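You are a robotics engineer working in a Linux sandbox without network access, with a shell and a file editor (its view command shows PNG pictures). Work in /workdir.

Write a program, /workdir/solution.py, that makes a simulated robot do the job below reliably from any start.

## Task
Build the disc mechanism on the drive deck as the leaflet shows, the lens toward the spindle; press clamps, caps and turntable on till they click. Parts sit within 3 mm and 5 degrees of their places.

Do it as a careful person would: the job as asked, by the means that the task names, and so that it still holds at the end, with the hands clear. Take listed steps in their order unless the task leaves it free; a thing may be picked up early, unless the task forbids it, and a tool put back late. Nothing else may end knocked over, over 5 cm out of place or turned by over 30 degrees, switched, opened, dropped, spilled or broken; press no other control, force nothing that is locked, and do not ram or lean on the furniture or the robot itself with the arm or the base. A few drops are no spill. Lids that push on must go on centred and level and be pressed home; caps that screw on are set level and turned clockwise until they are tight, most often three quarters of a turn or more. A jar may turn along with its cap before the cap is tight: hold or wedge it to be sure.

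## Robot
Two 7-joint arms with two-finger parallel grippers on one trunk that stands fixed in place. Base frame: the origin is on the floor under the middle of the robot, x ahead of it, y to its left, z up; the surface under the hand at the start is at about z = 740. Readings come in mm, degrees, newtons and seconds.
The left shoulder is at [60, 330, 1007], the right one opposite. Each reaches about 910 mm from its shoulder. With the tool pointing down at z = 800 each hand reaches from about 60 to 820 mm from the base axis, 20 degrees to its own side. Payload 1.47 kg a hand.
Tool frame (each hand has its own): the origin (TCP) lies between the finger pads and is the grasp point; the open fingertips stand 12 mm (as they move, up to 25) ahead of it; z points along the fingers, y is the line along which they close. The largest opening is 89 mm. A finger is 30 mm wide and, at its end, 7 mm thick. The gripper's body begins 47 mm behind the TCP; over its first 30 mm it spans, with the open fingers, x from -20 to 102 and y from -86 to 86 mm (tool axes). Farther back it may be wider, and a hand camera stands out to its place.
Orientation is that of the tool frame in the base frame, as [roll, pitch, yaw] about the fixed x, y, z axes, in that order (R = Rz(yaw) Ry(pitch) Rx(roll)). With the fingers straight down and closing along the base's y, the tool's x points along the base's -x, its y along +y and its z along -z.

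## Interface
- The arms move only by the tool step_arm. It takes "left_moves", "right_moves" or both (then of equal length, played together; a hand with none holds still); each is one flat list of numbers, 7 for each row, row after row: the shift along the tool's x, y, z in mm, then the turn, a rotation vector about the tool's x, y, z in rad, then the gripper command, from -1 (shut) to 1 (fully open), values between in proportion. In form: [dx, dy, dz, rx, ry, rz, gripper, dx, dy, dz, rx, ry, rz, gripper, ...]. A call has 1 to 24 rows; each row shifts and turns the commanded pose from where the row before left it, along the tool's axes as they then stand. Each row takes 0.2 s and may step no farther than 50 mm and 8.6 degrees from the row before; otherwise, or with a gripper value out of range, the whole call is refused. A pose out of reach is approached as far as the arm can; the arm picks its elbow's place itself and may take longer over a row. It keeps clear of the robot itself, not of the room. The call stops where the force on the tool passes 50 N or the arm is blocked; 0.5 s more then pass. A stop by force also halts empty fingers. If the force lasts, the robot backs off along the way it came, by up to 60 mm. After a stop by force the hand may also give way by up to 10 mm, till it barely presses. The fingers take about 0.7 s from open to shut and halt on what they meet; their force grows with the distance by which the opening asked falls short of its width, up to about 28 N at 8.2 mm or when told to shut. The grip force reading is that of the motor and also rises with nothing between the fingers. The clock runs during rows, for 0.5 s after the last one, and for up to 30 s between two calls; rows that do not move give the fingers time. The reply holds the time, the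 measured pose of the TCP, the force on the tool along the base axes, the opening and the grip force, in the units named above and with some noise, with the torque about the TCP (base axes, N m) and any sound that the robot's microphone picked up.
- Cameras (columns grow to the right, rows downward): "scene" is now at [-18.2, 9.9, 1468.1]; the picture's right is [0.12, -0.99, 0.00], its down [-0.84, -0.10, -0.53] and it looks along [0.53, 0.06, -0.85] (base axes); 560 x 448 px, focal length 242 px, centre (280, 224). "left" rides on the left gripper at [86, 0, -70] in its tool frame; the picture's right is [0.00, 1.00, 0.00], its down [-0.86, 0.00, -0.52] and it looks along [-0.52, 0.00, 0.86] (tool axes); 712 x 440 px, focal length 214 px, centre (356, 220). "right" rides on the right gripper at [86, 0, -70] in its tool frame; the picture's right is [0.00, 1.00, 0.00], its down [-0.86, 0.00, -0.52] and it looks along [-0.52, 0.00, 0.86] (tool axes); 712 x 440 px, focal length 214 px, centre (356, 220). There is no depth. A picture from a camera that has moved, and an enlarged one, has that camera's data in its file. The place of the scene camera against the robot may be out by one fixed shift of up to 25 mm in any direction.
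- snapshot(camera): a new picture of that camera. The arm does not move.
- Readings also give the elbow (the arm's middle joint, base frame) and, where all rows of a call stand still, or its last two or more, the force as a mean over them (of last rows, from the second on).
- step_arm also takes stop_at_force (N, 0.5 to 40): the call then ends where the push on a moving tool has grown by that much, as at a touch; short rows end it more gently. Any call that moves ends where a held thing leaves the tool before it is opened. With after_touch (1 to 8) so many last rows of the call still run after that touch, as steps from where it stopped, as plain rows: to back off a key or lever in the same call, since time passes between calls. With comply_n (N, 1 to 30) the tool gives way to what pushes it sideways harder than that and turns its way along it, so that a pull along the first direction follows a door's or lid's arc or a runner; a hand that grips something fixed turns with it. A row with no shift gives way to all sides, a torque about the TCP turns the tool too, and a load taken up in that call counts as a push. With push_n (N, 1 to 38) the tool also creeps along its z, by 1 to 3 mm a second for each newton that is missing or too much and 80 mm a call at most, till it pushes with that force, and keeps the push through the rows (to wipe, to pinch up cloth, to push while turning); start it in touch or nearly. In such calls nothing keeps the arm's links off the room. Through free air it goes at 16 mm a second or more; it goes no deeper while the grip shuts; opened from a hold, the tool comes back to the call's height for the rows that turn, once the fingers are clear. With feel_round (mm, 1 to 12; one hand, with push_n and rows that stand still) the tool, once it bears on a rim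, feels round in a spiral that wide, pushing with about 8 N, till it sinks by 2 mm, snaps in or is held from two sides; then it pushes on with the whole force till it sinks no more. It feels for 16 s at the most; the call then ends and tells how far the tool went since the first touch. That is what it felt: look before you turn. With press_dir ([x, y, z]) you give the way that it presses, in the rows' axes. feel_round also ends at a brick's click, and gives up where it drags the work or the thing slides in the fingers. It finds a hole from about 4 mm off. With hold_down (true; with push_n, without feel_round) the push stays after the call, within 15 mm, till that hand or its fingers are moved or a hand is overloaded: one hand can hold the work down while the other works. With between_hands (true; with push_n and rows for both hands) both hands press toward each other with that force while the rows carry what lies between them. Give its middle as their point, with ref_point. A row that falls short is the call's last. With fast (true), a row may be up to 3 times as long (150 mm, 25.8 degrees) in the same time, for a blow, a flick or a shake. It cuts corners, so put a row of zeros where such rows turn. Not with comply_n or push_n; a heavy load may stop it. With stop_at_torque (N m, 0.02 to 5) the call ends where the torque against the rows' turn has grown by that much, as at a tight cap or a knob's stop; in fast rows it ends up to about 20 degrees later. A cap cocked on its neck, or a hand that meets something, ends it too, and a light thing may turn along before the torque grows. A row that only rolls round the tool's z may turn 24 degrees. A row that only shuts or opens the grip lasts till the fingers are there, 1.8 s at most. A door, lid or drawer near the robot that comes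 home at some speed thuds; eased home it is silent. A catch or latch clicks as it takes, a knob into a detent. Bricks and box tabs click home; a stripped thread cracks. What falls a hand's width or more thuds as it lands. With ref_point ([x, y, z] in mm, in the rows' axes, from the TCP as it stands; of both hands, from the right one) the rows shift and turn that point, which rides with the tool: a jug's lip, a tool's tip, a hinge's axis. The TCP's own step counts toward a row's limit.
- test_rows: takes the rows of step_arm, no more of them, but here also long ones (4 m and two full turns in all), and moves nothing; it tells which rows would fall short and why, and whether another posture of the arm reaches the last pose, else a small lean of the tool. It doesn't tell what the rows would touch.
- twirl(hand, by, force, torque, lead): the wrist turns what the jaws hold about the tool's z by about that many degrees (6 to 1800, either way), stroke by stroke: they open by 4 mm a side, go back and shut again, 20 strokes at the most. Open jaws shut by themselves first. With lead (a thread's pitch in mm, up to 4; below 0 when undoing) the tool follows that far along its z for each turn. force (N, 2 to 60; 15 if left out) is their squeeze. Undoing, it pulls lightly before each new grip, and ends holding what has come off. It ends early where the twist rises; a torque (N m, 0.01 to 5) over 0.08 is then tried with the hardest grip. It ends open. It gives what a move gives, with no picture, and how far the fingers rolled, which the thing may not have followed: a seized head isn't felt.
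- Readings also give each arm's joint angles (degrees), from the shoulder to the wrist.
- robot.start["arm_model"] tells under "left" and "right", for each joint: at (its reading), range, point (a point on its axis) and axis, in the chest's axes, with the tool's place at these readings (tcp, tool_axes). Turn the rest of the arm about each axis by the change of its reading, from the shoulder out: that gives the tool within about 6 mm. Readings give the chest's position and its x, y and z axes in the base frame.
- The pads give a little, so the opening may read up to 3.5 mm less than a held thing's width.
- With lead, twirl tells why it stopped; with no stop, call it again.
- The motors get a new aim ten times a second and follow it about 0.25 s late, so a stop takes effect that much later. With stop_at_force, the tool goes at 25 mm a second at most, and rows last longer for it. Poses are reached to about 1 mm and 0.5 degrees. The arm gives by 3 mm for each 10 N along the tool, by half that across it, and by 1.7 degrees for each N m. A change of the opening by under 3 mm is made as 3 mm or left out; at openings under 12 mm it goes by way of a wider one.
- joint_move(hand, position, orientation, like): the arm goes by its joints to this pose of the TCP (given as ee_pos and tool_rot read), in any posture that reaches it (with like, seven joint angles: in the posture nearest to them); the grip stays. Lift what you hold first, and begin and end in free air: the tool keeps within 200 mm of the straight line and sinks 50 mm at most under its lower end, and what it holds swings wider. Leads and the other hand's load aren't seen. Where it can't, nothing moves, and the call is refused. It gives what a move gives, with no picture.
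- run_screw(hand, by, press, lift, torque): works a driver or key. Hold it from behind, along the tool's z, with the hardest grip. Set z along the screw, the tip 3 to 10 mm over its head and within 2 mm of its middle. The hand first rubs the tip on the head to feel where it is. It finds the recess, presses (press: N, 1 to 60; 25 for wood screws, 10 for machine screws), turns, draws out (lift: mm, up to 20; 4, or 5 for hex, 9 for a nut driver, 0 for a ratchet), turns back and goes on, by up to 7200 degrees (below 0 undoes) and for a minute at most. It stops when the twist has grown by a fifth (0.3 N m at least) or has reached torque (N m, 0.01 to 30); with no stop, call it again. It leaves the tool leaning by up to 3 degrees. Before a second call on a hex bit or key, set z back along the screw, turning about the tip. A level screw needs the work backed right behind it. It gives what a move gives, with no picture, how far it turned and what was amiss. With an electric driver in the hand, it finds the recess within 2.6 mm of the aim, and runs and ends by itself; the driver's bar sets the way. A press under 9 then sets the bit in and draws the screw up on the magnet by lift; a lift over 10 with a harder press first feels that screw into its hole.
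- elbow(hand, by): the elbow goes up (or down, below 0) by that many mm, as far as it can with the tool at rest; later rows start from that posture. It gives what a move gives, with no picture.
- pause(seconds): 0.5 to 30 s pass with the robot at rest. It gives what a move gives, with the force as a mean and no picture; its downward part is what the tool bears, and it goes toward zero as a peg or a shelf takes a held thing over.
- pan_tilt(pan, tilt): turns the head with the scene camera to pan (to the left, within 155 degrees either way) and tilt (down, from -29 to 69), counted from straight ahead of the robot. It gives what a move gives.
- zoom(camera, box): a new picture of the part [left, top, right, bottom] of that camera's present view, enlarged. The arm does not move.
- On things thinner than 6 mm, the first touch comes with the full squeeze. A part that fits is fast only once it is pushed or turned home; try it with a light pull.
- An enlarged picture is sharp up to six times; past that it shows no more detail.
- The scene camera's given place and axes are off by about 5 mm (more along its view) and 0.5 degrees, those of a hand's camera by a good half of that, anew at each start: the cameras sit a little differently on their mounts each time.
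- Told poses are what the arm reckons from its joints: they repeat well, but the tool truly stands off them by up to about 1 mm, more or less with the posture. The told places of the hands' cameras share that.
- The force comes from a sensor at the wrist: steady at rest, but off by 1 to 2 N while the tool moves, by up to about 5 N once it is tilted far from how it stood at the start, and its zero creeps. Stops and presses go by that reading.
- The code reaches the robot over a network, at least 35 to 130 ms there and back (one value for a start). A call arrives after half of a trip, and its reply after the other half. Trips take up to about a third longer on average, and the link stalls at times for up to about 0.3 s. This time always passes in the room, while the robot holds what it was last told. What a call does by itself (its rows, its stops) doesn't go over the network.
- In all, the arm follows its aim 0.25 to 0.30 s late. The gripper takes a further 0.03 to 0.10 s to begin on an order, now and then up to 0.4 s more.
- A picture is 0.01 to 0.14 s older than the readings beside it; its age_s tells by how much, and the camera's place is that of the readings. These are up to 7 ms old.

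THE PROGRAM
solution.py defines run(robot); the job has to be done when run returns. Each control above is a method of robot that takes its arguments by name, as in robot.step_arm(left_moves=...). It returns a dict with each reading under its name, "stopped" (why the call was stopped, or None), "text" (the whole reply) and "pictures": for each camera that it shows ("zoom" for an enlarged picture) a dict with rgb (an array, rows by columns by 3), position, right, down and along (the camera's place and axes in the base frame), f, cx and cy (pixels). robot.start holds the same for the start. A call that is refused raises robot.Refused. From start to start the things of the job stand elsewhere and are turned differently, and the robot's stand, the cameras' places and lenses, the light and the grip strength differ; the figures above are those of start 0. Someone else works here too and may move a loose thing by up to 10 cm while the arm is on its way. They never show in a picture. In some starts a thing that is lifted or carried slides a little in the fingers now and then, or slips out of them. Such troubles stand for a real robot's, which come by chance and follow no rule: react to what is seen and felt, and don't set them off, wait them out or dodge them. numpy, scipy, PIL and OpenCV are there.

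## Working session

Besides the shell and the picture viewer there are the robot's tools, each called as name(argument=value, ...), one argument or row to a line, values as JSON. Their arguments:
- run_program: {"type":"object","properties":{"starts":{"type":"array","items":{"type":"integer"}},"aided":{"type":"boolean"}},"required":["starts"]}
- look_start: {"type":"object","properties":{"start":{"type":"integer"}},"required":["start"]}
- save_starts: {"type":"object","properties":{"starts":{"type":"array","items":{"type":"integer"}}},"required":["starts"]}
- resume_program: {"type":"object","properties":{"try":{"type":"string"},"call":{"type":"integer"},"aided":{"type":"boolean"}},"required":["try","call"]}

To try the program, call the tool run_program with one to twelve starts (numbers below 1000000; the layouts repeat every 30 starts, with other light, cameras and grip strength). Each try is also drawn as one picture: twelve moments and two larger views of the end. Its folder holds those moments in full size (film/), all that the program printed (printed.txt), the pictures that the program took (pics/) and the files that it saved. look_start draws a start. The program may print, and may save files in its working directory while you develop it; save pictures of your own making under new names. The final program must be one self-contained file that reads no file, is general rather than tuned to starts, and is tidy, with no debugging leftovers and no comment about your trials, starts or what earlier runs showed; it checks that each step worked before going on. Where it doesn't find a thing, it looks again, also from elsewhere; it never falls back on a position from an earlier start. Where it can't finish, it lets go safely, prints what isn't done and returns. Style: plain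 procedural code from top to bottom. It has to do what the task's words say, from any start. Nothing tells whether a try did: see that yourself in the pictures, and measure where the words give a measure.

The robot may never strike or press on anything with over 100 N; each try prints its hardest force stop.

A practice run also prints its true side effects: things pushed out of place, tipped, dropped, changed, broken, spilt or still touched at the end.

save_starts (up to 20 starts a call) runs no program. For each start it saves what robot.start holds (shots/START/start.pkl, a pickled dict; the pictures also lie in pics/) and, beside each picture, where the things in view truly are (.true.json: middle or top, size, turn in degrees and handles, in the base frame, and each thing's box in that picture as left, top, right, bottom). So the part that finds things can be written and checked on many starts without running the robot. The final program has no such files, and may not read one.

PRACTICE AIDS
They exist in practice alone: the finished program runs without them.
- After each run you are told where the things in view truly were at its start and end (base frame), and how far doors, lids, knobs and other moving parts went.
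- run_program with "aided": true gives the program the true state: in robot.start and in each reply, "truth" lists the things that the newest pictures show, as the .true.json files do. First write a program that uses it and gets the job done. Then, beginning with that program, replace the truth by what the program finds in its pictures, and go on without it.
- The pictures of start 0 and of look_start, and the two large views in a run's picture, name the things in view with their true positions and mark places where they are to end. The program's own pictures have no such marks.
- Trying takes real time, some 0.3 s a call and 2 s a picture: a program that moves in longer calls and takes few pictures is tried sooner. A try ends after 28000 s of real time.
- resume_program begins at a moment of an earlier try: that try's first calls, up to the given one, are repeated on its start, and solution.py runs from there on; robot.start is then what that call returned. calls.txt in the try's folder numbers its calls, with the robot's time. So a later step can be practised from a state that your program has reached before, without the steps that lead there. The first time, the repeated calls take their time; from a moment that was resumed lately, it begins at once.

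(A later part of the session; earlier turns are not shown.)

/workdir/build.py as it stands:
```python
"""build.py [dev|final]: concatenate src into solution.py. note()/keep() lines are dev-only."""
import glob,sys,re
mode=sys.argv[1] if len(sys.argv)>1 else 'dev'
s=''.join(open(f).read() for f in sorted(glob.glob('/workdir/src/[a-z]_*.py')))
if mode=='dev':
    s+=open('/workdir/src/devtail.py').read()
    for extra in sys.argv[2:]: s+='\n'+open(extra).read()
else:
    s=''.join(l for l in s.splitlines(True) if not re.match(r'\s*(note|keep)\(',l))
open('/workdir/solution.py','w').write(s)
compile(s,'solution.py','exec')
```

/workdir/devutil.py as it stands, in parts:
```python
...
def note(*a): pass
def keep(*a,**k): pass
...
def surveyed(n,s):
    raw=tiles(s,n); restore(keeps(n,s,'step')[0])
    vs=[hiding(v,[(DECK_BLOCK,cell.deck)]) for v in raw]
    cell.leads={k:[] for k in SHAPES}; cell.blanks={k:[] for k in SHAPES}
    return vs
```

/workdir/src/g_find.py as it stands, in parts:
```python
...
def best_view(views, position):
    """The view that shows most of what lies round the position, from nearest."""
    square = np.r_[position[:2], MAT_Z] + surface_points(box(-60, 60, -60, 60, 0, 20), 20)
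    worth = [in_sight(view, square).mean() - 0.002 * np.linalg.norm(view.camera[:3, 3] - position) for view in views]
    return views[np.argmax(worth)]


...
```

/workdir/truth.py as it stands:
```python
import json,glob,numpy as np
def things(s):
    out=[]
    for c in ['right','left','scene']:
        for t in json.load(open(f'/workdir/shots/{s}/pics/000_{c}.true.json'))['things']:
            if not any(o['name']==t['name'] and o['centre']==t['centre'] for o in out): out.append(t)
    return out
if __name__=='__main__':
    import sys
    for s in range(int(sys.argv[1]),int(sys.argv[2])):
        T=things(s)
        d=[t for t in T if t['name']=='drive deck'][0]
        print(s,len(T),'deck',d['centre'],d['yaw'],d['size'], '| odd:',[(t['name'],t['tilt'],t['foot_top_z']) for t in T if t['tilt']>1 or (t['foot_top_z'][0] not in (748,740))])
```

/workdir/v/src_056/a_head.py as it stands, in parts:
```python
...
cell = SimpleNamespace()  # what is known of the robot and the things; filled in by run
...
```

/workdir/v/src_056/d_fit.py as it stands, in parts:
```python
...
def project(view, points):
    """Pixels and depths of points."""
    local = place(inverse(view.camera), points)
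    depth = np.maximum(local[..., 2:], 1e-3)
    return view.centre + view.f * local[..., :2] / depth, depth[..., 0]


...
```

```bash
cd /workdir && head -75 runs/055_start419/log.txt | cut -c1-200; ls runs/055_start419/keep | head -20
```

```text
64/c15/k1 deck left 0.74 [-1.04 -2.48 -2.34 | 0.76 -0.15 179.50] [0.17 -0.06 0.66 | 0.10 0.48 0.50]
70/c20/k1 deck left 0.75 [4.28 0.14 -0.22 | 0.08 0.20 0.02] [0.71 0.14 -0.22 | 0.08 0.20 0.02]
75/c25/k1 deck left 0.72 [0.35 -0.23 -0.10 | -0.09 -0.05 0.06] [0.35 -0.23 -0.10 | -0.09 -0.05 0.06]
81/c30/k1 deck left 0.74 [0.18 -0.09 -0.40 | -0.11 0.13 -0.01] [0.18 -0.09 -0.40 | -0.11 0.13 -0.01]
98/c38/k1 deck right 0.77 [-4.80 -2.66 9.37 | -0.03 0.04 -0.23] [-0.28 -0.40 0.37 | -0.03 0.04 -0.23]
103/c43/k1 deck right 0.74 [0.36 4.52 -0.15 | 0.03 -0.11 0.03] [0.36 -0.23 -0.15 | 0.03 -0.11 0.03]
108/c48/k1 deck right 0.76 [-0.35 0.43 0.20 | 0.10 -0.16 -0.00] [-0.35 0.43 0.20 | 0.10 -0.16 -0.00]
113/c53/k1 deck right 0.75 [0.10 0.04 0.05 | 0.09 -0.05 -0.02] [0.10 0.04 0.05 | 0.09 -0.05 -0.02]
125/c64/k1 sag right 0.25 6.10
149/c91/k4 sag left -0.05 4.90
264/c109/k8 candidate cap 7.72 pose([487.57 353.46 748.00] z[0.00 0.00 1.00] h0.0) False
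264/c109/k8 candidate cap 6.66 pose([407.02 470.92 740.00] z[0.00 0.00 1.00] h0.0) False
264/c109/k8 candidate cap -3.63 pose([409.03 426.56 740.00] z[0.00 0.00 1.00] h0.0) False
264/c109/k8 candidate cap -3.66 pose([510.18 297.49 748.00] z[0.00 0.00 1.00] h0.0) False
264/c109/k8 candidate cap -3.76 pose([547.55 327.71 759.95] z[0.00 -0.00 -1.00] h0.0) False
269/c109/k8 candidate clamp 6.30 pose([577.01 -129.35 752.50] z[0.85 -0.53 0.00] h-32.0) False
269/c109/k8 candidate clamp 5.79 pose([611.91 -55.73 752.50] z[-0.37 0.93 0.00] h112.0) False
269/c109/k8 candidate clamp 3.24 pose([571.47 -137.65 752.50] z[0.85 -0.53 0.00] h-32.0) True
269/c109/k8 candidate clamp 2.65 pose([623.99 -51.13 752.50] z[-0.37 0.93 0.00] h112.0) True
269/c109/k8 candidate clamp 2.49 pose([596.22 -57.41 752.50] z[0.31 -0.95 0.00] h-72.0) True
269/c109/k8 candidate clamp 0.17 pose([583.20 -138.02 752.50] z[0.67 -0.74 0.00] h-48.0) True
269/c109/k8 candidate clamp 0.08 pose([525.74 -32.21 752.50] z[-0.98 -0.21 0.00] h-168.0) True
269/c109/k8 candidate clamp -0.15 pose([487.08 -150.83 752.50] z[0.31 0.95 0.00] h72.0) False
270/c109/k8 candidate blue gear 9.76 pose([496.22 312.96 748.00] z[0.00 0.00 1.00] h0.0) False
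270/c109/k8 candidate blue gear -1.03 pose([540.06 -337.76 748.00] z[0.00 0.00 1.00] h0.0) False
281/c109/k8 candidate cream gear 9.31 pose([290.48 334.80 748.00] z[0.00 0.00 1.00] h0.0) False
281/c109/k8 candidate cream gear 3.58 pose([298.96 354.87 776.69] z[0.26 0.97 0.00] h75.0) False
281/c109/k8 candidate cream gear 2.67 pose([309.08 328.22 776.69] z[0.87 -0.50 0.00] h-30.0) False
281/c109/k8 candidate cream gear 0.52 pose([295.86 316.12 776.69] z[0.26 -0.97 0.00] h-75.0) False
281/c109/k8 candidate cream gear -0.62 pose([479.54 -274.63 776.69] z[0.50 0.87 0.00] h60.0) False
281/c109/k8 candidate cream gear -1.04 pose([744.68 -215.41 750.19] z[0.36 0.09 0.93] h-1.1) False
281/c109/k8 candidate cream gear -1.22 pose([748.54 -219.10 750.19] z[0.36 0.09 0.93] h-1.1) False
281/c109/k8 candidate cream gear -1.39 pose([758.16 -253.98 750.19] z[0.36 0.09 0.93] h-1.1) False
286/c109/k8 candidate turntable 11.13 pose([522.71 234.33 748.00] z[0.00 0.00 1.00] h0.0) False
286/c109/k8 candidate turntable 2.13 pose([551.45 -321.32 761.01] z[0.59 0.59 -0.54] h-135.0) False
286/c109/k8 candidate turntable 1.76 pose([491.37 -267.22 748.00] z[0.00 0.00 1.00] h0.0) False
286/c109/k8 candidate turntable 1.51 pose([554.24 -255.26 748.00] z[0.00 0.00 1.00] h0.0) False
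286/c109/k8 candidate turntable 0.09 pose([357.01 7.22 753.01] z[0.81 0.22 -0.54] h-165.0) False
286/c109/k8 candidate turntable 0.08 pose([372.08 -66.54 742.19] z[-0.15 -0.04 0.99] h-0.2) False
286/c109/k8 candidate turntable 0.03 pose([374.04 -81.50 740.00] z[0.00 0.00 1.00] h0.0) False
286/c109/k8 candidate turntable 0.00 pose([576.22 -418.28 740.00] z[0.00 0.00 1.00] h0.0) False
286/c109/k8 candidate orange gear 9.83 pose([401.37 254.43 748.00] z[0.00 0.00 1.00] h0.0) False
291/c109/k8 candidate gear motor 8.23 pose([554.36 -257.41 748.00] z[0.00 0.00 1.00] h0.0) False
291/c109/k8 candidate gear motor 8.20 pose([492.32 -270.12 748.00] z[0.00 0.00 1.00] h0.0) False
291/c109/k8 candidate gear motor 4.35 pose([521.13 551.26 757.46] z[0.68 0.39 -0.62] h-150.0) False
291/c109/k8 candidate gear motor 4.30 pose([548.47 557.42 757.46] z[0.39 0.68 -0.62] h-120.0) False
291/c109/k8 candidate gear motor 3.33 pose([605.31 582.57 740.00] z[0.00 0.00 1.00] h0.0) False
291/c109/k8 candidate gear motor 2.28 pose([681.50 494.90 740.00] z[0.00 0.00 1.00] h0.0) False
291/c109/k8 candidate gear motor -0.22 pose([617.37 449.75 740.00] z[0.00 0.00 1.00] h0.0) False
298/c109/k8 candidate pickup 1.56 pose([398.70 299.03 767.56] z[-0.07 -0.01 -1.00] h10.0) False
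298/c109/k8 candidate pickup 1.37 pose([397.08 266.97 748.00] z[0.00 0.00 1.00] h-48.0) True
298/c109/k8 candidate pickup 1.34 pose([367.41 279.29 767.56] z[0.03 0.06 -1.00] h-120.0) False
298/c109/k8 candidate pickup 0.28 pose([325.89 309.25 748.00] z[0.00 0.00 1.00] h128.0) False
302/c109/k8 candidate white gear 7.41 pose([497.57 428.40 748.00] z[0.00 0.00 1.00] h0.0) False
302/c109/k8 candidate white gear 2.85 pose([356.72 152.58 748.00] z[0.00 0.00 1.00] h0.0) False
302/c109/k8 candidate white gear 2.73 pose([682.77 -170.13 748.00] z[0.00 0.00 1.00] h0.0) False
302/c109/k8 candidate white gear 2.49 pose([496.66 171.35 748.00] z[0.00 0.00 1.00] h0.0) False
302/c109/k8 candidate white gear 0.54 pose([643.12 -213.94 748.00] z[0.00 0.00 1.00] h0.0) False
302/c109/k8 candidate white gear -0.38 pose([559.95 114.33 748.00] z[0.00 0.00 1.00] h0.0) False
302/c109/k8 candidate white gear -1.28 pose([363.65 227.43 748.00] z[0.00 0.00 1.00] h0.0) False
306/c109/k8 candidate spindle motor 6.40 pose([443.27 -235.31 748.00] z[0.00 0.00 1.00] h0.0) False
306/c109/k8 candidate spindle motor 3.93 pose([545.89 -322.93 759.98] z[0.71 0.71 0.00] h45.0) False
306/c109/k8 candidate spindle motor 2.19 pose([496.20 437.43 748.00] z[0.00 0.00 1.00] h0.0) True
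313/c109/k8 candidate rail 4.76 pose([735.05 -239.21 749.90] z[-0.21 0.98 0.00] h102.0) False
313/c109/k8 candidate rail 4.59 pose([463.25 -139.66 749.90] z[-0.93 0.36 0.00] h159.0) False
313/c109/k8 candidate rail 1.66 pose([448.55 -133.60 749.90] z[-0.93 0.36 0.00] h159.0) True
313/c109/k8 candidate rail 1.22 pose([739.83 33.34 741.90] z[-0.31 0.95 0.00] h108.0) False
313/c109/k8 candidate rail 0.07 pose([393.42 -94.43 750.00] z[0.99 0.15 0.00] h8.3) False
347/c117/k10 examine gear motor 6.38 0.75 0.63 pose([554.27 -257.98 747.91] z[0.00 0.00 1.00] h-0.0) [0.00 0.00 0.00 | 0.00 0.00 0.00] 0
349/c117/k10 planned []
349/c117/k10 plan right 6.76 36 True pose([554.31 -257.95 780.19] z[-0.00 -0.00 -1.00] h15.0)
353/c121/k10 last look 0.89 [-0.01 0.38 -0.00 | 0.04 0.03 0.00]
355/c124/k11 down [0.20 0.17 0.47 | -0.03 0.10 -0.10] [-0.60 0.00 0.10]
359/c126/k11 gripped 23.70 25.40 [-0.50 0.00 0.00] [0.00 0.17 0.37 | 0.03 -0.10 0.10]
363/c129/k11 INJECT gear motor pose([496.35 -38.89 824.19] z[0.00 0.00 1.00] h47.0)
001_overview.pkl
002_tile.pkl
003_tile.pkl
004_tile.pkl
005_tile.pkl
006_tile.pkl
007_tile.pkl
008_tile.pkl
009_step.pkl
010_examine.pkl
011_last.pkl
012_examine.pkl
013_search.pkl
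014_examine.pkl
015_search.pkl
016_examine.pkl
017_last.pkl
018_examine.pkl
019_last.pkl
020_held.pkl
```

```bash
cd /workdir && grep -n "examine pickup" runs/055_start419/log.txt | cut -c1-150; grep -n "MARK\|^PAINTS" -A3 src/c_models.py src/b_shape.py src/a_head.py | head -60; grep -h "examine pickup" runs/0[45]*/log.txt | awk '{print $6}' | sort -n | head -30 | tr '\n' ' '
```

```text
467:3224/c917/k123 examine pickup 7.53 0.57 0.66 pose([535.69 -334.00 747.98] z[0.04 -0.03 1.00] h135.0) [0.00 0.00 0.00 | 0.00 0.00 0.00] 0
477:3263/c939/k125 examine pickup 7.32 0.60 0.99 pose([493.20 -130.66 748.04] z[-0.03 -0.04 1.00] h-125.7) [0.00 0.00 0.00 | 0.00 0.00 0.00] 0
src/c_models.py:63:MARK = {'gear motor': 'gold', 'clamp': 'green', 'pickup': 'orange', 'cream gear': 'cream', 'orange gear': 'orange',
src/c_models.py-64-        'blue gear': 'blue', 'cap': 'red', 'turntable': 'black'}
src/c_models.py-65-LEAST_SCORE = {'cap': 3, 'clamp': 3.5, 'blue gear': 5, 'cream gear': 3.4, 'turntable': 5, 'orange gear': 5.5,
src/c_models.py-66-               'gear motor': 4.5, 'pickup': 4.5, 'white gear': 4, 'spindle motor': 3.3, 'rail': 2.8}  # plainest first
--
src/b_shape.py:3:PAINTS = {  # ranges of log(red / green), log(green / blue) and log brightness, all against the mat's grey
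src/b_shape.py-4-    'black': ((-0.3, 0.12), (-0.35, 0.15), (-4, -0.6)), 'white': ((-0.03, 0.04), (-0.05, 0.05), (0.08, 1)),
src/b_shape.py-5-    'blue': ((-0.8, -0.2), (-0.8, -0.25), (-1, 1)), 'green': ((-0.9, -0.25), (0.12, 0.55), (-1.3, 1)),
src/b_shape.py-6-    'red': ((0.55, 1.6), (-0.06, 0.2), (-0.9, 1)), 'orange': ((0.32, 0.7), (0.26, 1.3), (-0.7, 1)),
0.00 0.00 0.00 0.43 0.51 0.62 0.63 0.63 0.64 0.65 0.66 0.67 0.67 0.69 0.69 0.69 0.72 0.73 0.77 0.81 0.81 0.81 0.81 0.81 0.83 0.83 0.83 0.83 0.84 0.85 
```

```bash
cd /workdir && export OMP_NUM_THREADS=1 OPENBLAS_NUM_THREADS=1 && grep -n "def paint_maps" -A25 src/*.py | cut -d- -f3- ; python3 - <<'E'
from devutil import *
vs=surveyed(55,419)
p=np.array([536,-334,757.])
v=best_view(vs,p)
px=project(v,p[None])[0][0].astype(int)
print(px,v.rgb.shape,v.hand,cell.arms[v.hand].white)
c=v.rgb[max(0,px[1]-120):px[1]+120,max(0,px[0]-120):px[0]+120]
cv2.imwrite('v/a.png',cv2.resize(c[:,:,::-1],None,fx=3,fy=3))
E
```

```text
src/f_look.py:63:def paint_maps(rgb, white):
    """For each paint, how well the colours match it, from -1 to 1."""
    light = np.log((rgb + 8) / (white + 8)).astype(np.float32)
    tones = (light[..., 0] - light[..., 1], light[..., 1] - light[..., 2], light.max(-1))
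    maps = []
    for ranges in PAINTS.values():
        outside = [np.maximum(low - tone, tone - high) / soft
                   for tone, (low, high), soft in zip(tones, ranges, (0.03, 0.04, 0.1))]
        maps.append(1 - np.clip(np.max(outside, axis=0), 0, 2))
    return np.array(maps)


def painted_points(model, eye):
    """Points evenly all over what the eye sees of the model's paint, and which paint each shows."""
    across = aligning(Z, unit(model.middle - eye))[:3, :2]
    grid = np.mgrid[-1:1:15j, -1:1:15j].reshape(2, -1).T
    rays = model.middle - eye + model.radius * grid @ across.T
    hits = cast(model, eye, rays)
    paints = model.paints[hits.argmin(1)]
    met = np.isfinite(hits.min(1)) & (paints >= 0)
    return eye + rays[met] * hits.min(1)[met, None], paints[met]


def summed(maps, layers, pixels, half):
    """The sum of the maps at the pixels, each in its layer, for every shift of them by up to half."""
    corners = np.round(pixels).astype(int) - half
[328 202] (440, 712, 3) right [216.41177 204.89134 185.38496]
```

View /workdir/v/a.png

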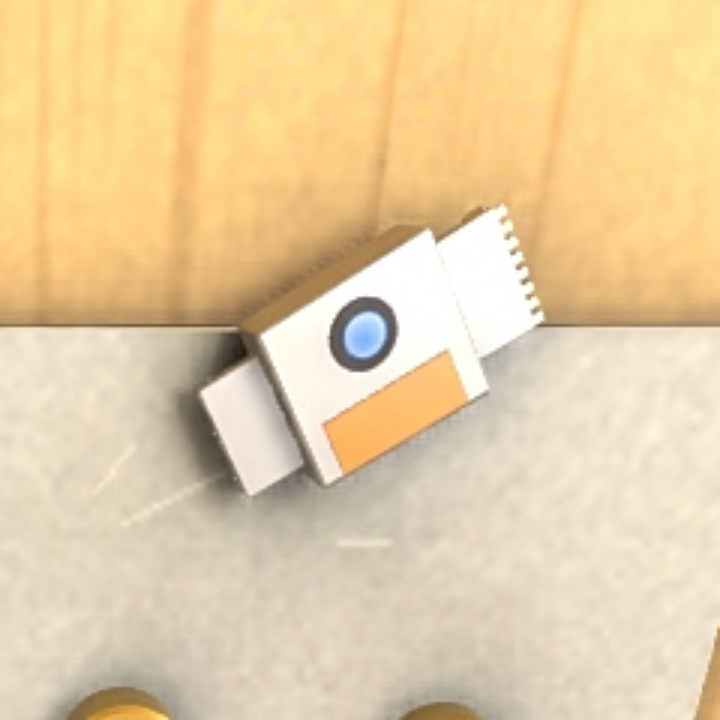

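```bash
cd /workdir && python3 build.py final && grep -c "note(\|keep(\|INJECT" solution.py; cp solution.py v/final_057.py; cp -r src v/src_057
```

```text
0
```

run_program(
  starts=[50,51,52,53,54,55,56,57,58,59],
)

```text
start 50: the program ran to its end; ended at 1041 s after 814 calls; force stops 0; side effects: none; picture: runs/057_start50/film.png
truly, at the start (base frame, mm): drive deck middle [517.0, 28.0, 777.0], turned -88.0 degrees; silver spindle motor middle [388.0, -99.0, 760.0], turned -53.0 degrees; gold gear motor middle [452.0, -265.0, 759.0], turned -141.0 degrees; gold gear motor middle [332.0, -273.0, 755.0], turned -120.0 degrees; large cream gear middle [460.0, 405.0, 755.0], turned -108.0 degrees; white gear middle [386.0, 293.0, 755.0], turned 171.0 degrees; orange gear middle [574.0, 335.0, 755.0], turned -165.0 degrees; small blue gear middle [370.0, 409.0, 754.0], turned -117.0 degrees; steel guide rail middle [495.0, -135.0, 750.0], turned 108.0 degrees; steel guide rail middle [639.0, -46.0, 750.0], turned -43.0 degrees; laser pickup middle [504.0, -332.0, 757.0], turned 142.0 degrees; red gear cap middle [524.0, 372.0, 754.0], turned -123.0 degrees; red gear cap middle [523.0, 326.0, 754.0], turned -45.0 degrees; green rail clamp middle [395.0, -353.0, 752.0], turned -47.0 degrees; green rail clamp middle [323.0, -206.0, 747.0], turned -127.0 degrees; black turntable middle [526.0, 268.0, 755.0], turned -61.0 degrees
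truly, at the end (base frame, mm): drive deck middle [517.0, 28.0, 777.0], turned -88.0 degrees; silver spindle motor middle [507.0, 25.0, 780.0], turned -79.0 degrees; gold gear motor middle [470.0, 114.0, 779.0], turned -65.0 degrees; gold gear motor middle [557.0, -58.0, 779.0], turned 132.0 degrees; large cream gear middle [522.0, 100.0, 791.0], turned -151.0 degrees; white gear middle [556.0, -33.0, 791.0], turned 136.0 degrees; orange gear middle [477.0, 95.0, 791.0], turned 122.0 degrees; small blue gear middle [546.0, 67.0, 791.0], turned 129.0 degrees; steel guide rail middle [489.0, -37.0, 780.0], turned 92.0 degrees; steel guide rail middle [529.0, -36.0, 780.0], turned -88.0 degrees; laser pickup middle [509.0, -37.0, 783.0], turned -88.0 degrees; red gear cap middle [557.0, -33.0, 805.0], turned -163.0 degrees; red gear cap middle [521.0, 100.0, 805.0], turned -73.0 degrees; green rail clamp middle [508.0, -3.0, 789.0], turned 92.0 degrees; green rail clamp middle [510.0, -71.0, 789.0], turned -88.0 degrees; black turntable middle [507.0, 25.0, 791.0], turned -119.0 degrees
The rail slipped out of the fingers; looking for it.
The white gear slipped out of the fingers; looking for it.
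The mechanism is built.

start 51: the program ran to its end; ended at 889 s after 733 calls; force stops 0; side effects: none; picture: runs/057_start51/film.png
truly, at the start (base frame, mm): drive deck middle [521.0, -37.0, 777.0], turned -99.0 degrees; silver spindle motor middle [374.0, -412.0, 756.0], turned 91.0 degrees; gold gear motor middle [489.0, -426.0, 755.0], turned -43.0 degrees; gold gear motor middle [344.0, -141.0, 759.0], turned 40.0 degrees; large cream gear middle [397.0, 230.0, 755.0], turned 148.0 degrees; white gear middle [518.0, 227.0, 755.0], turned 102.0 degrees; orange gear middle [585.0, 282.0, 755.0], turned -85.0 degrees; small blue gear middle [453.0, 343.0, 755.0], turned 44.0 degrees; steel guide rail middle [422.0, -165.0, 750.0], turned 175.0 degrees; steel guide rail middle [540.0, -307.0, 750.0], turned -117.0 degrees; laser pickup middle [439.0, -316.0, 757.0], turned -89.0 degrees; red gear cap middle [573.0, 180.0, 754.0], turned -56.0 degrees; red gear cap middle [407.0, 293.0, 754.0], turned 145.0 degrees; green rail clamp middle [322.0, -372.0, 752.0], turned -132.0 degrees; green rail clamp middle [322.0, -296.0, 752.0], turned 82.0 degrees; black turntable middle [333.0, 44.0, 751.0], turned 3.0 degrees
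truly, at the end (base frame, mm): drive deck middle [521.0, -37.0, 777.0], turned -99.0 degrees; silver spindle motor middle [511.0, -38.0, 780.0], turned -129.0 degrees; gold gear motor middle [545.0, -129.0, 779.0], turned -72.0 degrees; gold gear motor middle [490.0, 56.0, 779.0], turned 32.0 degrees; large cream gear middle [538.0, 33.0, 791.0], turned 125.0 degrees; white gear middle [549.0, -104.0, 791.0], turned 29.0 degrees; orange gear middle [494.0, 36.0, 791.0], turned -169.0 degrees; small blue gear middle [557.0, -4.0, 791.0], turned -10.0 degrees; steel guide rail middle [521.0, -102.0, 780.0], turned 81.0 degrees; steel guide rail middle [482.0, -96.0, 780.0], turned -99.0 degrees; laser pickup middle [502.0, -99.0, 783.0], turned -99.0 degrees; red gear cap middle [549.0, -104.0, 805.0], turned -80.0 degrees; red gear cap middle [539.0, 33.0, 805.0], turned 109.0 degrees; green rail clamp middle [496.0, -133.0, 789.0], turned 82.0 degrees; green rail clamp middle [506.0, -65.0, 789.0], turned -98.0 degrees; black turntable middle [511.0, -38.0, 791.0], turned 17.0 degrees
The mechanism is built.

start 52: the program ran to its end; ended at 1022 s after 824 calls; force stops 0; side effects: none; picture: runs/057_start52/film.png
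truly, at the start (base frame, mm): drive deck middle [492.0, 31.0, 777.0], turned -95.0 degrees; silver spindle motor middle [425.0, -202.0, 760.0], turned -38.0 degrees; gold gear motor middle [346.0, -320.0, 759.0], turned 136.0 degrees; gold gear motor middle [492.0, -343.0, 759.0], turned 35.0 degrees; large cream gear middle [509.0, 436.0, 752.0], turned 5.0 degrees; white gear middle [326.0, 224.0, 755.0], turned -127.0 degrees; orange gear middle [397.0, 288.0, 755.0], turned 164.0 degrees; small blue gear middle [359.0, 419.0, 755.0], turned -176.0 degrees; steel guide rail middle [488.0, -125.0, 750.0], turned 132.0 degrees; steel guide rail middle [547.0, -153.0, 750.0], turned -144.0 degrees; laser pickup middle [431.0, -269.0, 757.0], turned 118.0 degrees; red gear cap middle [533.0, 217.0, 754.0], turned -164.0 degrees; red gear cap middle [519.0, 355.0, 754.0], turned 28.0 degrees; green rail clamp middle [336.0, -56.0, 752.0], turned -134.0 degrees; green rail clamp middle [327.0, -151.0, 752.0], turned 73.0 degrees; black turntable middle [324.0, 374.0, 751.0], turned -35.0 degrees
truly, at the end (base frame, mm): drive deck middle [492.0, 31.0, 777.0], turned -95.0 degrees; silver spindle motor middle [482.0, 30.0, 780.0], turned 32.0 degrees; gold gear motor middle [454.0, 123.0, 779.0], turned -136.0 degrees; gold gear motor middle [523.0, -59.0, 779.0], turned 90.0 degrees; large cream gear middle [505.0, 102.0, 791.0], turned -43.0 degrees; white gear middle [525.0, -34.0, 791.0], turned 168.0 degrees; orange gear middle [460.0, 103.0, 791.0], turned 98.0 degrees; small blue gear middle [526.0, 66.0, 791.0], turned 125.0 degrees; steel guide rail middle [497.0, -34.0, 780.0], turned -95.0 degrees; steel guide rail middle [457.0, -30.0, 780.0],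 turned -95.0 degrees; laser pickup middle [476.0, -32.0, 783.0], turned -95.0 degrees; red gear cap middle [505.0, 102.0, 805.0], turned 176.0 degrees; red gear cap middle [525.0, -34.0, 805.0], turned -7.0 degrees; green rail clamp middle [474.0, -66.0, 789.0], turned -95.0 degrees; green rail clamp middle [480.0, 2.0, 789.0], turned -95.0 degrees; black turntable middle [482.0, 30.0, 791.0], turned -128.0 degrees
The pickup slipped out of the fingers; looking for it.
The blue gear slipped out of the fingers; looking for it.
The mechanism is built.

start 53: the program ran to its end; ended at 922 s after 757 calls; force stops 0; side effects: none; picture: runs/057_start53/film.png
truly, at the start (base frame, mm): drive deck middle [522.0, -54.0, 777.0], turned -101.0 degrees; silver spindle motor middle [443.0, -357.0, 760.0], turned -163.0 degrees; gold gear motor middle [460.0, -251.0, 759.0], turned -66.0 degrees; gold gear motor middle [402.0, -211.0, 759.0], turned 107.0 degrees; large cream gear middle [531.0, 346.0, 753.0], turned 136.0 degrees; white gear middle [591.0, 135.0, 755.0], turned -54.0 degrees; orange gear middle [632.0, 275.0, 755.0], turned 11.0 degrees; small blue gear middle [385.0, 170.0, 755.0], turned 172.0 degrees; steel guide rail middle [388.0, -395.0, 750.0], turned -74.0 degrees; steel guide rail middle [558.0, -320.0, 750.0], turned -16.0 degrees; laser pickup middle [490.0, -442.0, 755.0], turned 167.0 degrees; red gear cap middle [575.0, 257.0, 754.0], turned 1.0 degrees; red gear cap middle [464.0, 326.0, 754.0], turned 26.0 degrees; green rail clamp middle [345.0, -174.0, 752.0], turned -6.0 degrees; green rail clamp middle [348.0, 45.0, 751.0], turned 169.0 degrees; black turntable middle [348.0, -109.0, 755.0], turned 134.0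 degrees
truly, at the end (base frame, mm): drive deck middle [522.0, -54.0, 777.0], turned -101.0 degrees; silver spindle motor middle [512.0, -54.0, 780.0], turned -86.0 degrees; gold gear motor middle [495.0, 41.0, 779.0], turned -33.0 degrees; gold gear motor middle [543.0, -147.0, 779.0], turned 36.0 degrees; large cream gear middle [542.0, 15.0, 791.0], turned 94.0 degrees; white gear middle [548.0, -122.0, 791.0], turned -125.0 degrees; orange gear middle [499.0, 20.0, 791.0], turned -75.0 degrees; small blue gear middle [560.0, -23.0, 791.0], turned 146.0 degrees; steel guide rail middle [481.0, -111.0, 780.0], turned -101.0 degrees; steel guide rail middle [520.0, -119.0, 780.0], turned 79.0 degrees; laser pickup middle [501.0, -115.0, 783.0], turned -101.0 degrees; red gear cap middle [548.0, -122.0, 805.0], turned -24.0 degrees; red gear cap middle [543.0, 15.0, 805.0], turned 0.0 degrees; green rail clamp middle [507.0, -82.0, 789.0], turned -101.0 degrees; green rail clamp middle [494.0, -148.0, 789.0], turned 78.0 degrees; black turntable middle [512.0, -54.0, 791.0], turned 105.0 degrees
The mechanism is built.

start 54: the program ran to its end; ended at 925 s after 764 calls; force stops 0; side effects: none; picture: runs/057_start54/film.png
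truly, at the start (base frame, mm): drive deck middle [560.0, -107.0, 777.0], turned 113.0 degrees; silver spindle motor middle [381.0, -341.0, 760.0], turned 13.0 degrees; gold gear motor middle [497.0, -333.0, 759.0], turned 3.0 degrees; gold gear motor middle [400.0, -253.0, 759.0], turned -173.0 degrees; large cream gear middle [437.0, 230.0, 755.0], turned 32.0 degrees; white gear middle [448.0, 138.0, 755.0], turned 96.0 degrees; orange gear middle [535.0, 304.0, 747.0], turned 80.0 degrees; small blue gear middle [516.0, 136.0, 755.0], turned -40.0 degrees; steel guide rail middle [382.0, -411.0, 750.0], turned -65.0 degrees; steel guide rail middle [612.0, -295.0, 750.0], turned -38.0 degrees; laser pickup middle [518.0, -395.0, 757.0], turned -68.0 degrees; red gear cap middle [444.0, 335.0, 746.0], turned -41.0 degrees; red gear cap middle [523.0, 180.0, 754.0], turned -14.0 degrees; green rail clamp middle [379.0, -302.0, 752.0], turned 85.0 degrees; green rail clamp middle [386.0, -475.0, 752.0], turned 85.0 degrees; black turntable middle [649.0, 176.0, 755.0], turned 71.0 degrees
truly, at the end (base frame, mm): drive deck middle [561.0, -108.0, 777.0], turned 113.0 degrees; silver spindle motor middle [569.0, -102.0, 780.0], turned 127.0 degrees; gold gear motor middle [491.0, -43.0, 779.0], turned 87.0 degrees; gold gear motor middle [637.0, -171.0, 779.0], turned 136.0 degrees; large cream gear middle [583.0, -176.0, 791.0], turned -4.0 degrees; white gear middle [501.0, -66.0, 791.0], turned 74.0 degrees; orange gear middle [623.0, -156.0, 791.0], turned 44.0 degrees; small blue gear middle [547.0, -155.0, 791.0], turned -45.0 degrees; steel guide rail middle [563.0, -37.0, 780.0], turned -67.0 degrees; steel guide rail middle [526.0, -53.0, 780.0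], turned -67.0 degrees; laser pickup middle [544.0, -45.0, 783.0], turned 113.0 degrees; red gear cap middle [501.0, -66.0, 805.0], turned -77.0 degrees; red gear cap middle [583.0, -176.0, 805.0], turned -37.0 degrees; green rail clamp middle [558.0, -76.0, 789.0], turned -67.0 degrees; green rail clamp middle [531.0, -14.0, 789.0], turned -66.0 degrees; black turntable middle [569.0, -102.0, 791.0], turned 33.0 degrees
The mechanism is built.

start 55: the program ran to its end; ended at 955 s after 794 calls; force stops 0; side effects: none; picture: runs/057_start55/film.png
truly, at the start (base frame, mm): drive deck middle [615.0, -54.0, 777.0], turned -88.0 degrees; silver spindle motor middle [530.0, -450.0, 756.0], turned -160.0 degrees; gold gear motor middle [471.0, -158.0, 759.0], turned -142.0 degrees; gold gear motor middle [607.0, -195.0, 759.0], turned -128.0 degrees; large cream gear middle [581.0, 135.0, 755.0], turned -7.0 degrees; white gear middle [641.0, 261.0, 755.0], turned 102.0 degrees; orange gear middle [567.0, 355.0, 747.0], turned -93.0 degrees; small blue gear middle [436.0, 365.0, 747.0], turned 124.0 degrees; steel guide rail middle [596.0, -292.0, 750.0], turned -60.0 degrees; steel guide rail middle [730.0, -357.0, 750.0], turned 143.0 degrees; laser pickup middle [530.0, -327.0, 757.0], turned -29.0 degrees; red gear cap middle [478.0, 199.0, 754.0], turned -88.0 degrees; red gear cap middle [528.0, 305.0, 754.0], turned 87.0 degrees; green rail clamp middle [663.0, -315.0, 752.0], turned -162.0 degrees; green rail clamp middle [454.0, -350.0, 752.0], turned 150.0 degrees; black turntable middle [412.0, 189.0, 752.0], turned -127.0 degrees
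truly, at the end (base frame, mm): drive deck middle [615.0, -54.0, 777.0], turned -88.0 degrees; silver spindle motor middle [605.0, -57.0, 780.0], turned -20.0 degrees; gold gear motor middle [657.0, -139.0, 779.0], turned -109.0 degrees; gold gear motor middle [567.0, 32.0, 779.0], turned -112.0 degrees; large cream gear middle [619.0, 18.0, 791.0], turned -19.0 degrees; white gear middle [656.0, -114.0, 791.0], turned 60.0 degrees; orange gear middle [575.0, 13.0, 791.0], turned -166.0 degrees; small blue gear middle [644.0, -15.0, 791.0], turned 81.0 degrees; steel guide rail middle [628.0, -118.0, 780.0], turned -88.0 degrees; steel guide rail middle [588.0, -119.0, 780.0], turned 92.0 degrees; laser pickup middle [608.0, -118.0, 783.0], turned -88.0 degrees; red gear cap middle [619.0, 18.0, 805.0], turned -101.0 degrees; red gear cap middle [656.0, -114.0, 805.0], turned 44.0 degrees; green rail clamp middle [607.0, -84.0, 789.0], turned -88.0 degrees; green rail clamp middle [610.0, -152.0, 789.0], turned 93.0 degrees; black turntable middle [605.0, -57.0, 791.0], turned -141.0 degrees
The mechanism is built.

start 56: the program ran to its end; ended at 1019 s after 795 calls; force stops 0; side effects: none; picture: runs/057_start56/film.png
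truly, at the start (base frame, mm): drive deck middle [605.0, 42.0, 777.0], turned 172.0 degrees; silver spindle motor middle [540.0, -118.0, 760.0], turned 146.0 degrees; gold gear motor middle [650.0, -210.0, 759.0], turned 117.0 degrees; gold gear motor middle [647.0, -341.0, 755.0], turned -176.0 degrees; large cream gear middle [431.0, 277.0, 755.0], turned 177.0 degrees; white gear middle [370.0, 367.0, 755.0], turned 103.0 degrees; orange gear middle [524.0, 254.0, 755.0], turned 90.0 degrees; small blue gear middle [626.0, 407.0, 755.0], turned 39.0 degrees; steel guide rail middle [682.0, -90.0, 750.0], turned 173.0 degrees; steel guide rail middle [731.0, -86.0, 750.0], turned -133.0 degrees; laser pickup middle [529.0, -276.0, 757.0], turned -20.0 degrees; red gear cap middle [489.0, 499.0, 746.0], turned -50.0 degrees; red gear cap middle [603.0, 354.0, 754.0], turned 107.0 degrees; green rail clamp middle [597.0, -103.0, 752.0], turned 112.0 degrees; green rail clamp middle [678.0, -282.0, 752.0], turned 5.0 degrees; black turntable middle [549.0, 338.0, 755.0], turned -20.0 degrees
truly, at the end (base frame, mm): drive deck middle [606.0, 42.0, 777.0], turned 172.0 degrees; silver spindle motor middle [605.0, 52.0, 780.0], turned 107.0 degrees; gold gear motor middle [515.0, 15.0, 779.0], turned -171.0 degrees; large cream gear middle [677.0, 25.0, 791.0], turned 169.0 degrees; white gear middle [540.0, 12.0, 791.0], turned 27.0 degrees; orange gear middle [679.0, 70.0, 791.0], turned 113.0 degrees; small blue gear middle [639.0, 6.0, 791.0], turned 46.0 degrees; steel guide rail middle [547.0, 80.0, 780.0], turned 172.0 degrees; steel guide rail middle [541.0, 41.0, 780.0], turned -8.0 degrees; laser pickup middle [545.0, 61.0, 783.0], turned 172.0 degrees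; red gear cap middle [539.0, 12.0, 805.0], turned -104.0 degrees; red gear cap middle [676.0, 25.0, 805.0], turned 85.0 degrees; green rail clamp middle [510.0, 65.0, 789.0], turned 172.0 degrees; green rail clamp middle [578.0, 56.0, 789.0], turned 172.0 degrees; black turntable middle [605.0, 52.0, 791.0], turned -43.0 degrees
The mechanism is built.

start 57: the program ran to its end; ended at 1066 s after 811 calls; force stops 0; side effects: none; picture: runs/057_start57/film.png
truly, at the start (base frame, mm): drive deck middle [639.0, 105.0, 777.0], turned 89.0 degrees; silver spindle motor middle [648.0, -222.0, 760.0], turned 46.0 degrees; gold gear motor middle [476.0, -69.0, 759.0], turned -142.0 degrees; gold gear motor middle [599.0, -239.0, 759.0], turned -107.0 degrees; large cream gear middle [535.0, 366.0, 755.0], turned 135.0 degrees; white gear middle [508.0, 540.0, 747.0], turned -130.0 degrees; orange gear middle [416.0, 271.0, 755.0], turned -19.0 degrees; small blue gear middle [352.0, 363.0, 755.0], turned 50.0 degrees; steel guide rail middle [469.0, -182.0, 750.0], turned 104.0 degrees; steel guide rail middle [740.0, -125.0, 750.0], turned -27.0 degrees; laser pickup middle [581.0, -306.0, 754.0], turned 6.0 degrees; red gear cap middle [325.0, 404.0, 754.0], turned -13.0 degrees; red gear cap middle [414.0, 487.0, 746.0], turned -128.0 degrees; green rail clamp middle [582.0, -97.0, 752.0], turned -2.0 degrees; green rail clamp middle [509.0, -223.0, 752.0], turned 27.0 degrees; black turntable middle [357.0, 496.0, 747.0], turned -58.0 degrees
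truly, at the end (base frame, mm): drive deck middle [639.0, 105.0, 777.0], turned 89.0 degrees; silver spindle motor middle [649.0, 106.0, 780.0], turned 132.0 degrees; gold gear motor middle [602.0, 191.0, 779.0], turned -38.0 degrees; gold gear motor middle [683.0, 16.0, 779.0], turned -32.0 degrees; large cream gear middle [631.0, 33.0, 791.0], turned 104.0 degrees; white gear middle [601.0, 167.0, 791.0], turned -158.0 degrees; orange gear middle [676.0, 36.0, 791.0], turned -79.0 degrees; small blue gear middle [608.0, 67.0, 791.0], turned 5.0 degrees; steel guide rail middle [670.0, 168.0, 780.0], turned 89.0 degrees; steel guide rail middle [630.0, 168.0, 780.0], turned -91.0 degrees; laser pickup middle [650.0, 168.0, 783.0], turned 89.0 degrees; red gear cap middle [631.0, 33.0, 805.0], turned -54.0 degrees; red gear cap middle [602.0, 167.0, 805.0], turned -174.0 degrees; green rail clamp middle [650.0, 202.0, 789.0], turned 90.0 degrees; green rail clamp middle [649.0, 134.0, 789.0], turned -90.0 degrees; black turntable middle [649.0, 106.0, 791.0], turned -162.0 degrees
The mechanism is built.

start 58: the program ran to its end; ended at 974 s after 799 calls; force stops 0; side effects: none; picture: runs/057_start58/film.png
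truly, at the start (base frame, mm): drive deck middle [557.0, -14.0, 777.0], turned -19.0 degrees; silver spindle motor middle [346.0, -296.0, 760.0], turned -99.0 degrees; gold gear motor middle [497.0, -161.0, 759.0], turned 149.0 degrees; gold gear motor middle [305.0, -255.0, 759.0], turned 65.0 degrees; large cream gear middle [670.0, 292.0, 755.0], turned 17.0 degrees; white gear middle [556.0, 189.0, 755.0], turned 156.0 degrees; orange gear middle [619.0, 216.0, 755.0], turned -103.0 degrees; small blue gear middle [533.0, 410.0, 747.0], turned 60.0 degrees; steel guide rail middle [526.0, -272.0, 750.0], turned -50.0 degrees; steel guide rail middle [606.0, -279.0, 750.0], turned 64.0 degrees; laser pickup middle [504.0, -351.0, 757.0], turned -7.0 degrees; red gear cap middle [480.0, 308.0, 754.0], turned -28.0 degrees; red gear cap middle [507.0, 258.0, 754.0], turned -69.0 degrees; green rail clamp middle [428.0, -262.0, 752.0], turned -19.0 degrees; green rail clamp middle [374.0, -104.0, 752.0], turned 170.0 degrees; black turntable middle [599.0, 383.0, 747.0], turned -107.0 degrees
truly, at the end (base frame, mm): drive deck middle [557.0, -14.0, 777.0], turned -19.0 degrees; silver spindle motor middle [556.0, -24.0, 780.0], turned -117.0 degrees; gold gear motor middle [652.0, -7.0, 779.0], turned 72.0 degrees; gold gear motor middle [460.0, -27.0, 779.0], turned 105.0 degrees; large cream gear middle [491.0, 17.0, 791.0], turned -17.0 degrees; white gear middle [628.0, 2.0, 791.0], turned 136.0 degrees; orange gear middle [480.0, -26.0, 791.0], turned -93.0 degrees; small blue gear middle [532.0, 28.0, 791.0], turned 55.0 degrees; steel guide rail middle [621.0, -25.0, 780.0], turned -19.0 degrees; steel guide rail middle [608.0, -63.0, 780.0], turned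 161.0 degrees; laser pickup middle [614.0, -44.0, 783.0], turned -20.0 degrees; red gear cap middle [492.0, 17.0, 805.0], turned -63.0 degrees; red gear cap middle [628.0, 1.0, 805.0], turned -89.0 degrees; green rail clamp middle [582.0, -33.0, 789.0], turned 161.0 degrees; green rail clamp middle [646.0, -56.0, 789.0], turned -20.0 degrees; black turntable middle [556.0, -24.0, 791.0], turned -141.0 degrees
The mechanism is built.

start 59: the program ran to its end; ended at 1039 s after 818 calls; force stops 0; side effects: none; picture: runs/057_start59/film.png
truly, at the start (base frame, mm): drive deck middle [438.0, 28.0, 777.0], turned -82.0 degrees; silver spindle motor middle [442.0, -235.0, 760.0], turned 122.0 degrees; gold gear motor middle [554.0, -257.0, 759.0], turned -149.0 degrees; gold gear motor middle [492.0, -270.0, 759.0], turned -93.0 degrees; large cream gear middle [290.0, 336.0, 755.0], turned -89.0 degrees; white gear middle [497.0, 428.0, 755.0], turned -49.0 degrees; orange gear middle [401.0, 255.0, 755.0], turned -32.0 degrees; small blue gear middle [496.0, 314.0, 755.0], turned 69.0 degrees; steel guide rail middle [462.0, -139.0, 750.0], turned -21.0 degrees; steel guide rail middle [737.0, -237.0, 750.0], turned 103.0 degrees; laser pickup middle [536.0, -334.0, 757.0], turned 135.0 degrees; red gear cap middle [488.0, 354.0, 754.0], turned -148.0 degrees; red gear cap middle [407.0, 472.0, 746.0], turned -120.0 degrees; green rail clamp middle [608.0, -49.0, 752.0], turned -84.0 degrees; green rail clamp middle [582.0, -132.0, 752.0], turned 159.0 degrees; black turntable middle [523.0, 234.0, 755.0], turned -177.0 degrees
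truly, at the end (base frame, mm): drive deck middle [438.0, 28.0, 777.0], turned -81.0 degrees; silver spindle motor middle [429.0, 24.0, 780.0], turned 105.0 degrees; gold gear motor middle [489.0, -52.0, 779.0], turned -96.0 degrees; gold gear motor middle [380.0, 108.0, 779.0], turned -7.0 degrees; large cream gear middle [434.0, 100.0, 791.0], turned -141.0 degrees; white gear middle [485.0, -28.0, 791.0], turned -130.0 degrees; orange gear middle [391.0, 90.0, 791.0], turned 21.0 degrees; small blue gear middle [463.0, 70.0, 791.0], turned 32.0 degrees; steel guide rail middle [457.0, -34.0, 780.0], turned 99.0 degrees; steel guide rail middle [418.0, -40.0, 780.0], turned 99.0 degrees; laser pickup middle [438.0, -37.0, 783.0], turned -81.0 degrees; red gear cap middle [434.0, 100.0, 805.0], turned 173.0 degrees; red gear cap middle [485.0, -28.0, 805.0], turned 164.0 degrees; green rail clamp middle [443.0, -71.0, 789.0], turned -82.0 degrees; green rail clamp middle [433.0, -3.0, 789.0], turned 98.0 degrees; black turntable middle [429.0, 24.0, 791.0], turned 131.0 degrees
The spindle motor slipped out of the fingers; looking for it.
The rail slipped out of the fingers; looking for it.
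The mechanism is built.
```

View /workdir/runs/057_start56/film.png

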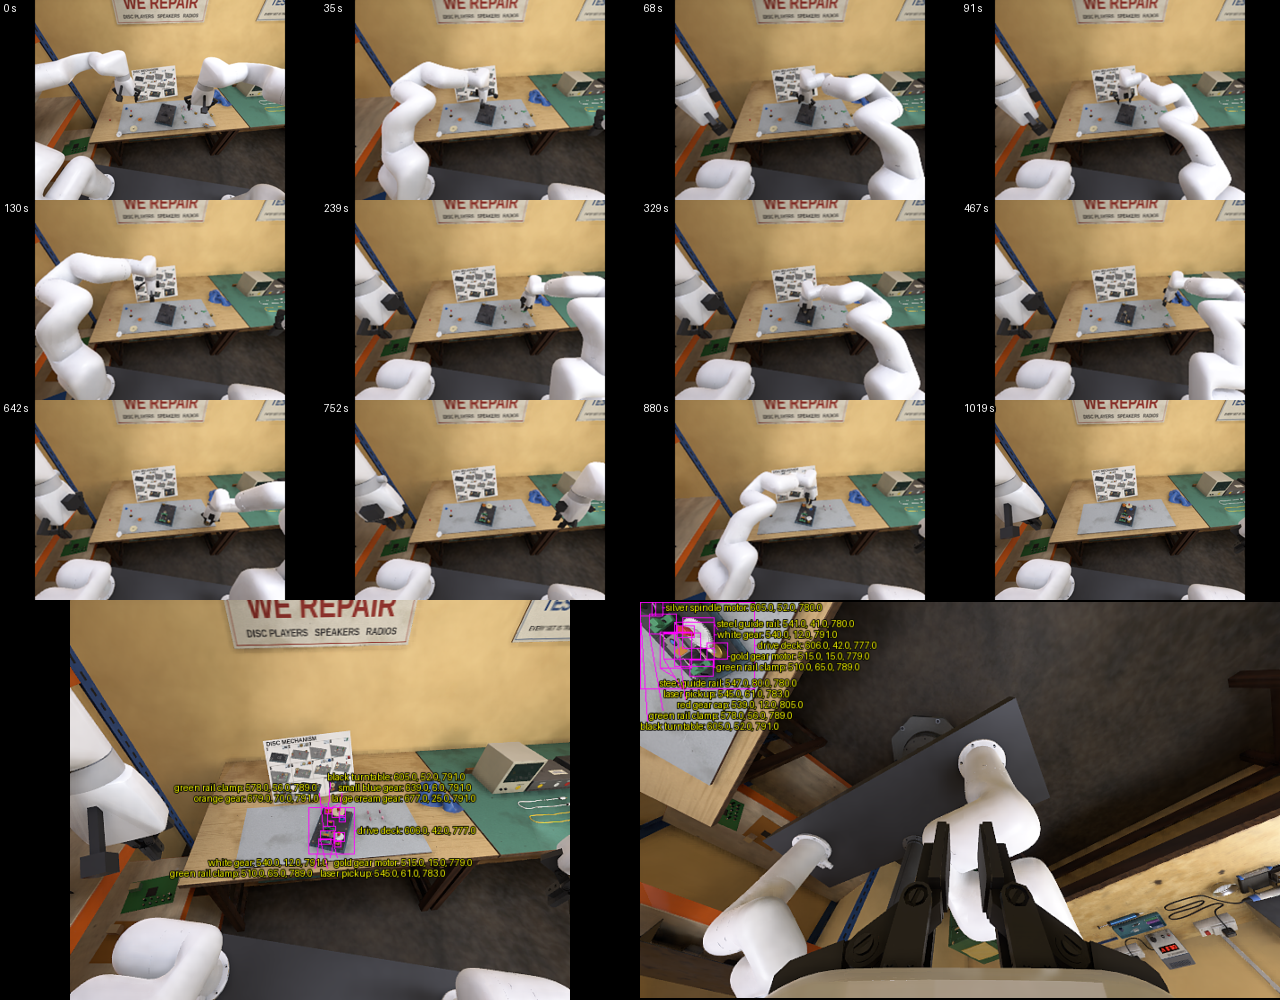

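```bash
cd /workdir; ls runs/057_start56 runs/057_start56/film
```

```text
runs/057_start56:
calls.txt
film
film.png
pics
printed.txt
solution.py

runs/057_start56/film:
00_0s.png
01_35s.png
02_68s.png
03_91s.png
04_130s.png
05_239s.png
06_329s.png
07_467s.png
08_642s.png
09_752s.png
10_880s.png
11_1019s.png
```

```bash
cd /workdir && ls runs/057_start56/pics | grep png | tail -32 | tr '\n' ' '; cat mont.py; grep -n "^STEPS" -B12 -A12 src/c_models.py
```

```text
633_zoom.png 634_zoom.png 641_zoom.png 642_zoom.png 649_zoom.png 652_zoom.png 656_zoom.png 667_zoom.png 668_zoom.png 669_zoom.png 677_zoom.png 678_zoom.png 682_zoom.png 685_zoom.png 689_zoom.png 702_zoom.png 703_zoom.png 704_zoom.png 748_zoom.png 751_zoom.png 756_zoom.png 768_zoom.png 769_zoom.png 770_zoom.png 786_zoom.png 789_zoom.png 793_zoom.png 803_zoom.png 804_zoom.png 805_zoom.png 845_zoom.png 846_zoom.png import sys,cv2,numpy as np,glob
# usage: mont.py out cols scale [r] files...
out,cols,sc=sys.argv[1],int(sys.argv[2]),float(sys.argv[3]); fs=sys.argv[4:]
rot=False
if fs[0]=='r': rot=True; fs=fs[1:]
ims=[]
for f in fs:
    im=cv2.imread(f)
    if rot: im=im[::-1,::-1].copy()
    im=cv2.resize(im,None,fx=sc,fy=sc,interpolation=cv2.INTER_AREA if sc<1 else cv2.INTER_CUBIC)
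    cv2.putText(im,f.split('/')[-1][:-4],(4,14),0,.45,(0,0,255),1)
    ims.append(im)
H=max(i.shape[0] for i in ims); W=max(i.shape[1] for i in ims)
ims=[np.pad(i,((0,H-i.shape[0]),(0,W-i.shape[1]),(0,0))) for i in ims]
while len(ims)%cols: ims.append(np.zeros_like(ims[0]))
cv2.imwrite(out,np.vstack([np.hstack(ims[i:i+cols]) for i in range(0,len(ims),cols)]))
81-    'orange gear': [UPSIDE_DOWN, (turn(Y, 134), ALL_ROUND)], 'blue gear': [UPSIDE_DOWN, (turn(Y, 124), ALL_ROUND)],
82-    'cap': [ON_SIDE], 'turntable': [UPSIDE_DOWN, (turn(Y, 123), ALL_ROUND)]}
83-HOLDS = {  # upright grips, the best first: the width, the fingertips' height over the part's origin, and the yaws
84-    'gear motor': [(24, 7.5, ALL_ROUND), (24, 10, ALL_ROUND)],
85-    'spindle motor': [(24, 7.5, ALL_ROUND), (24, 10, ALL_ROUND)],
86-    'rail': [(RAIL_WIDTH, -5, (0, 180)), (RAIL_WIDTH, -3.2, (0, 180)), (RAIL_LENGTH, -1.7, (90, 270)),
87-             (RAIL_WIDTH, -1.5, (0, 180))],
88-    'clamp': [(9, 5.5, (90, 270)), (9, 9.5, (90, 270))],
89-    'pickup': [(30, 13, (0, 180)), (28, 9.5, (90, 270))],
90-    'cap': [(13, 2.5, ALL_ROUND), (13, 8.6, ALL_ROUND)],
91-    'turntable': [(14, 4, ALL_ROUND), (14, 8.8, ALL_ROUND)],
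92-} | {gear: [(13, 6, ALL_ROUND), (13, 9.5, ALL_ROUND)] for gear in PINS}
93:STEPS = (  # the leaflet's order: the kind, its seat on the deck, and how far over its seat it first meets the deck
94-    [('gear motor', shift(*ring, 20), 6) for ring in MOTOR_RINGS] + [('spindle motor', shift(*SPINDLE_RING, 20), 6)]
95-    + [('rail', shift(64, y, 32.3) @ turn(Y, 90), 4) for y in RAILS_Y]
96-    + [('clamp', shift(x, -10, 34), 8) for x in SADDLES_X] + [('pickup', shift(64, -10, 26), 8)]
97-    + [(gear, shift(x, y, 35.4), top - 35.4) for gear, (x, y, top) in PINS.items()]
98-    + [('cap', shift(*PINS[gear][:2], 51), 7) for gear in ('cream gear', 'white gear')]
99-    + [('turntable', shift(*SPINDLE_RING, 36), 9)])
100-CLICKS = ('clamp', 'cap', 'turntable')
101-DECK = deck_shape()
102-DECK_TOP = shape(box(-105.6, 105.6, -65.7, 65.7, 0, 20), (), 50)  # counts as ground, which fingertips may touch
103-DECK_BODY = shape(box(-112, 112, -72, 72, 0, 8) + box(-106, 106, -66, 66, 8, 17) + DECK.solids[2:], (), 50)
104-DECK_BLOCK = shape(box(-113, 113, -73, 73, 0, 21), (), 50)
105-BARE_SPOT = shift(-36, -30, 20.7)  # where fingertips have room to stand on the empty deck
```

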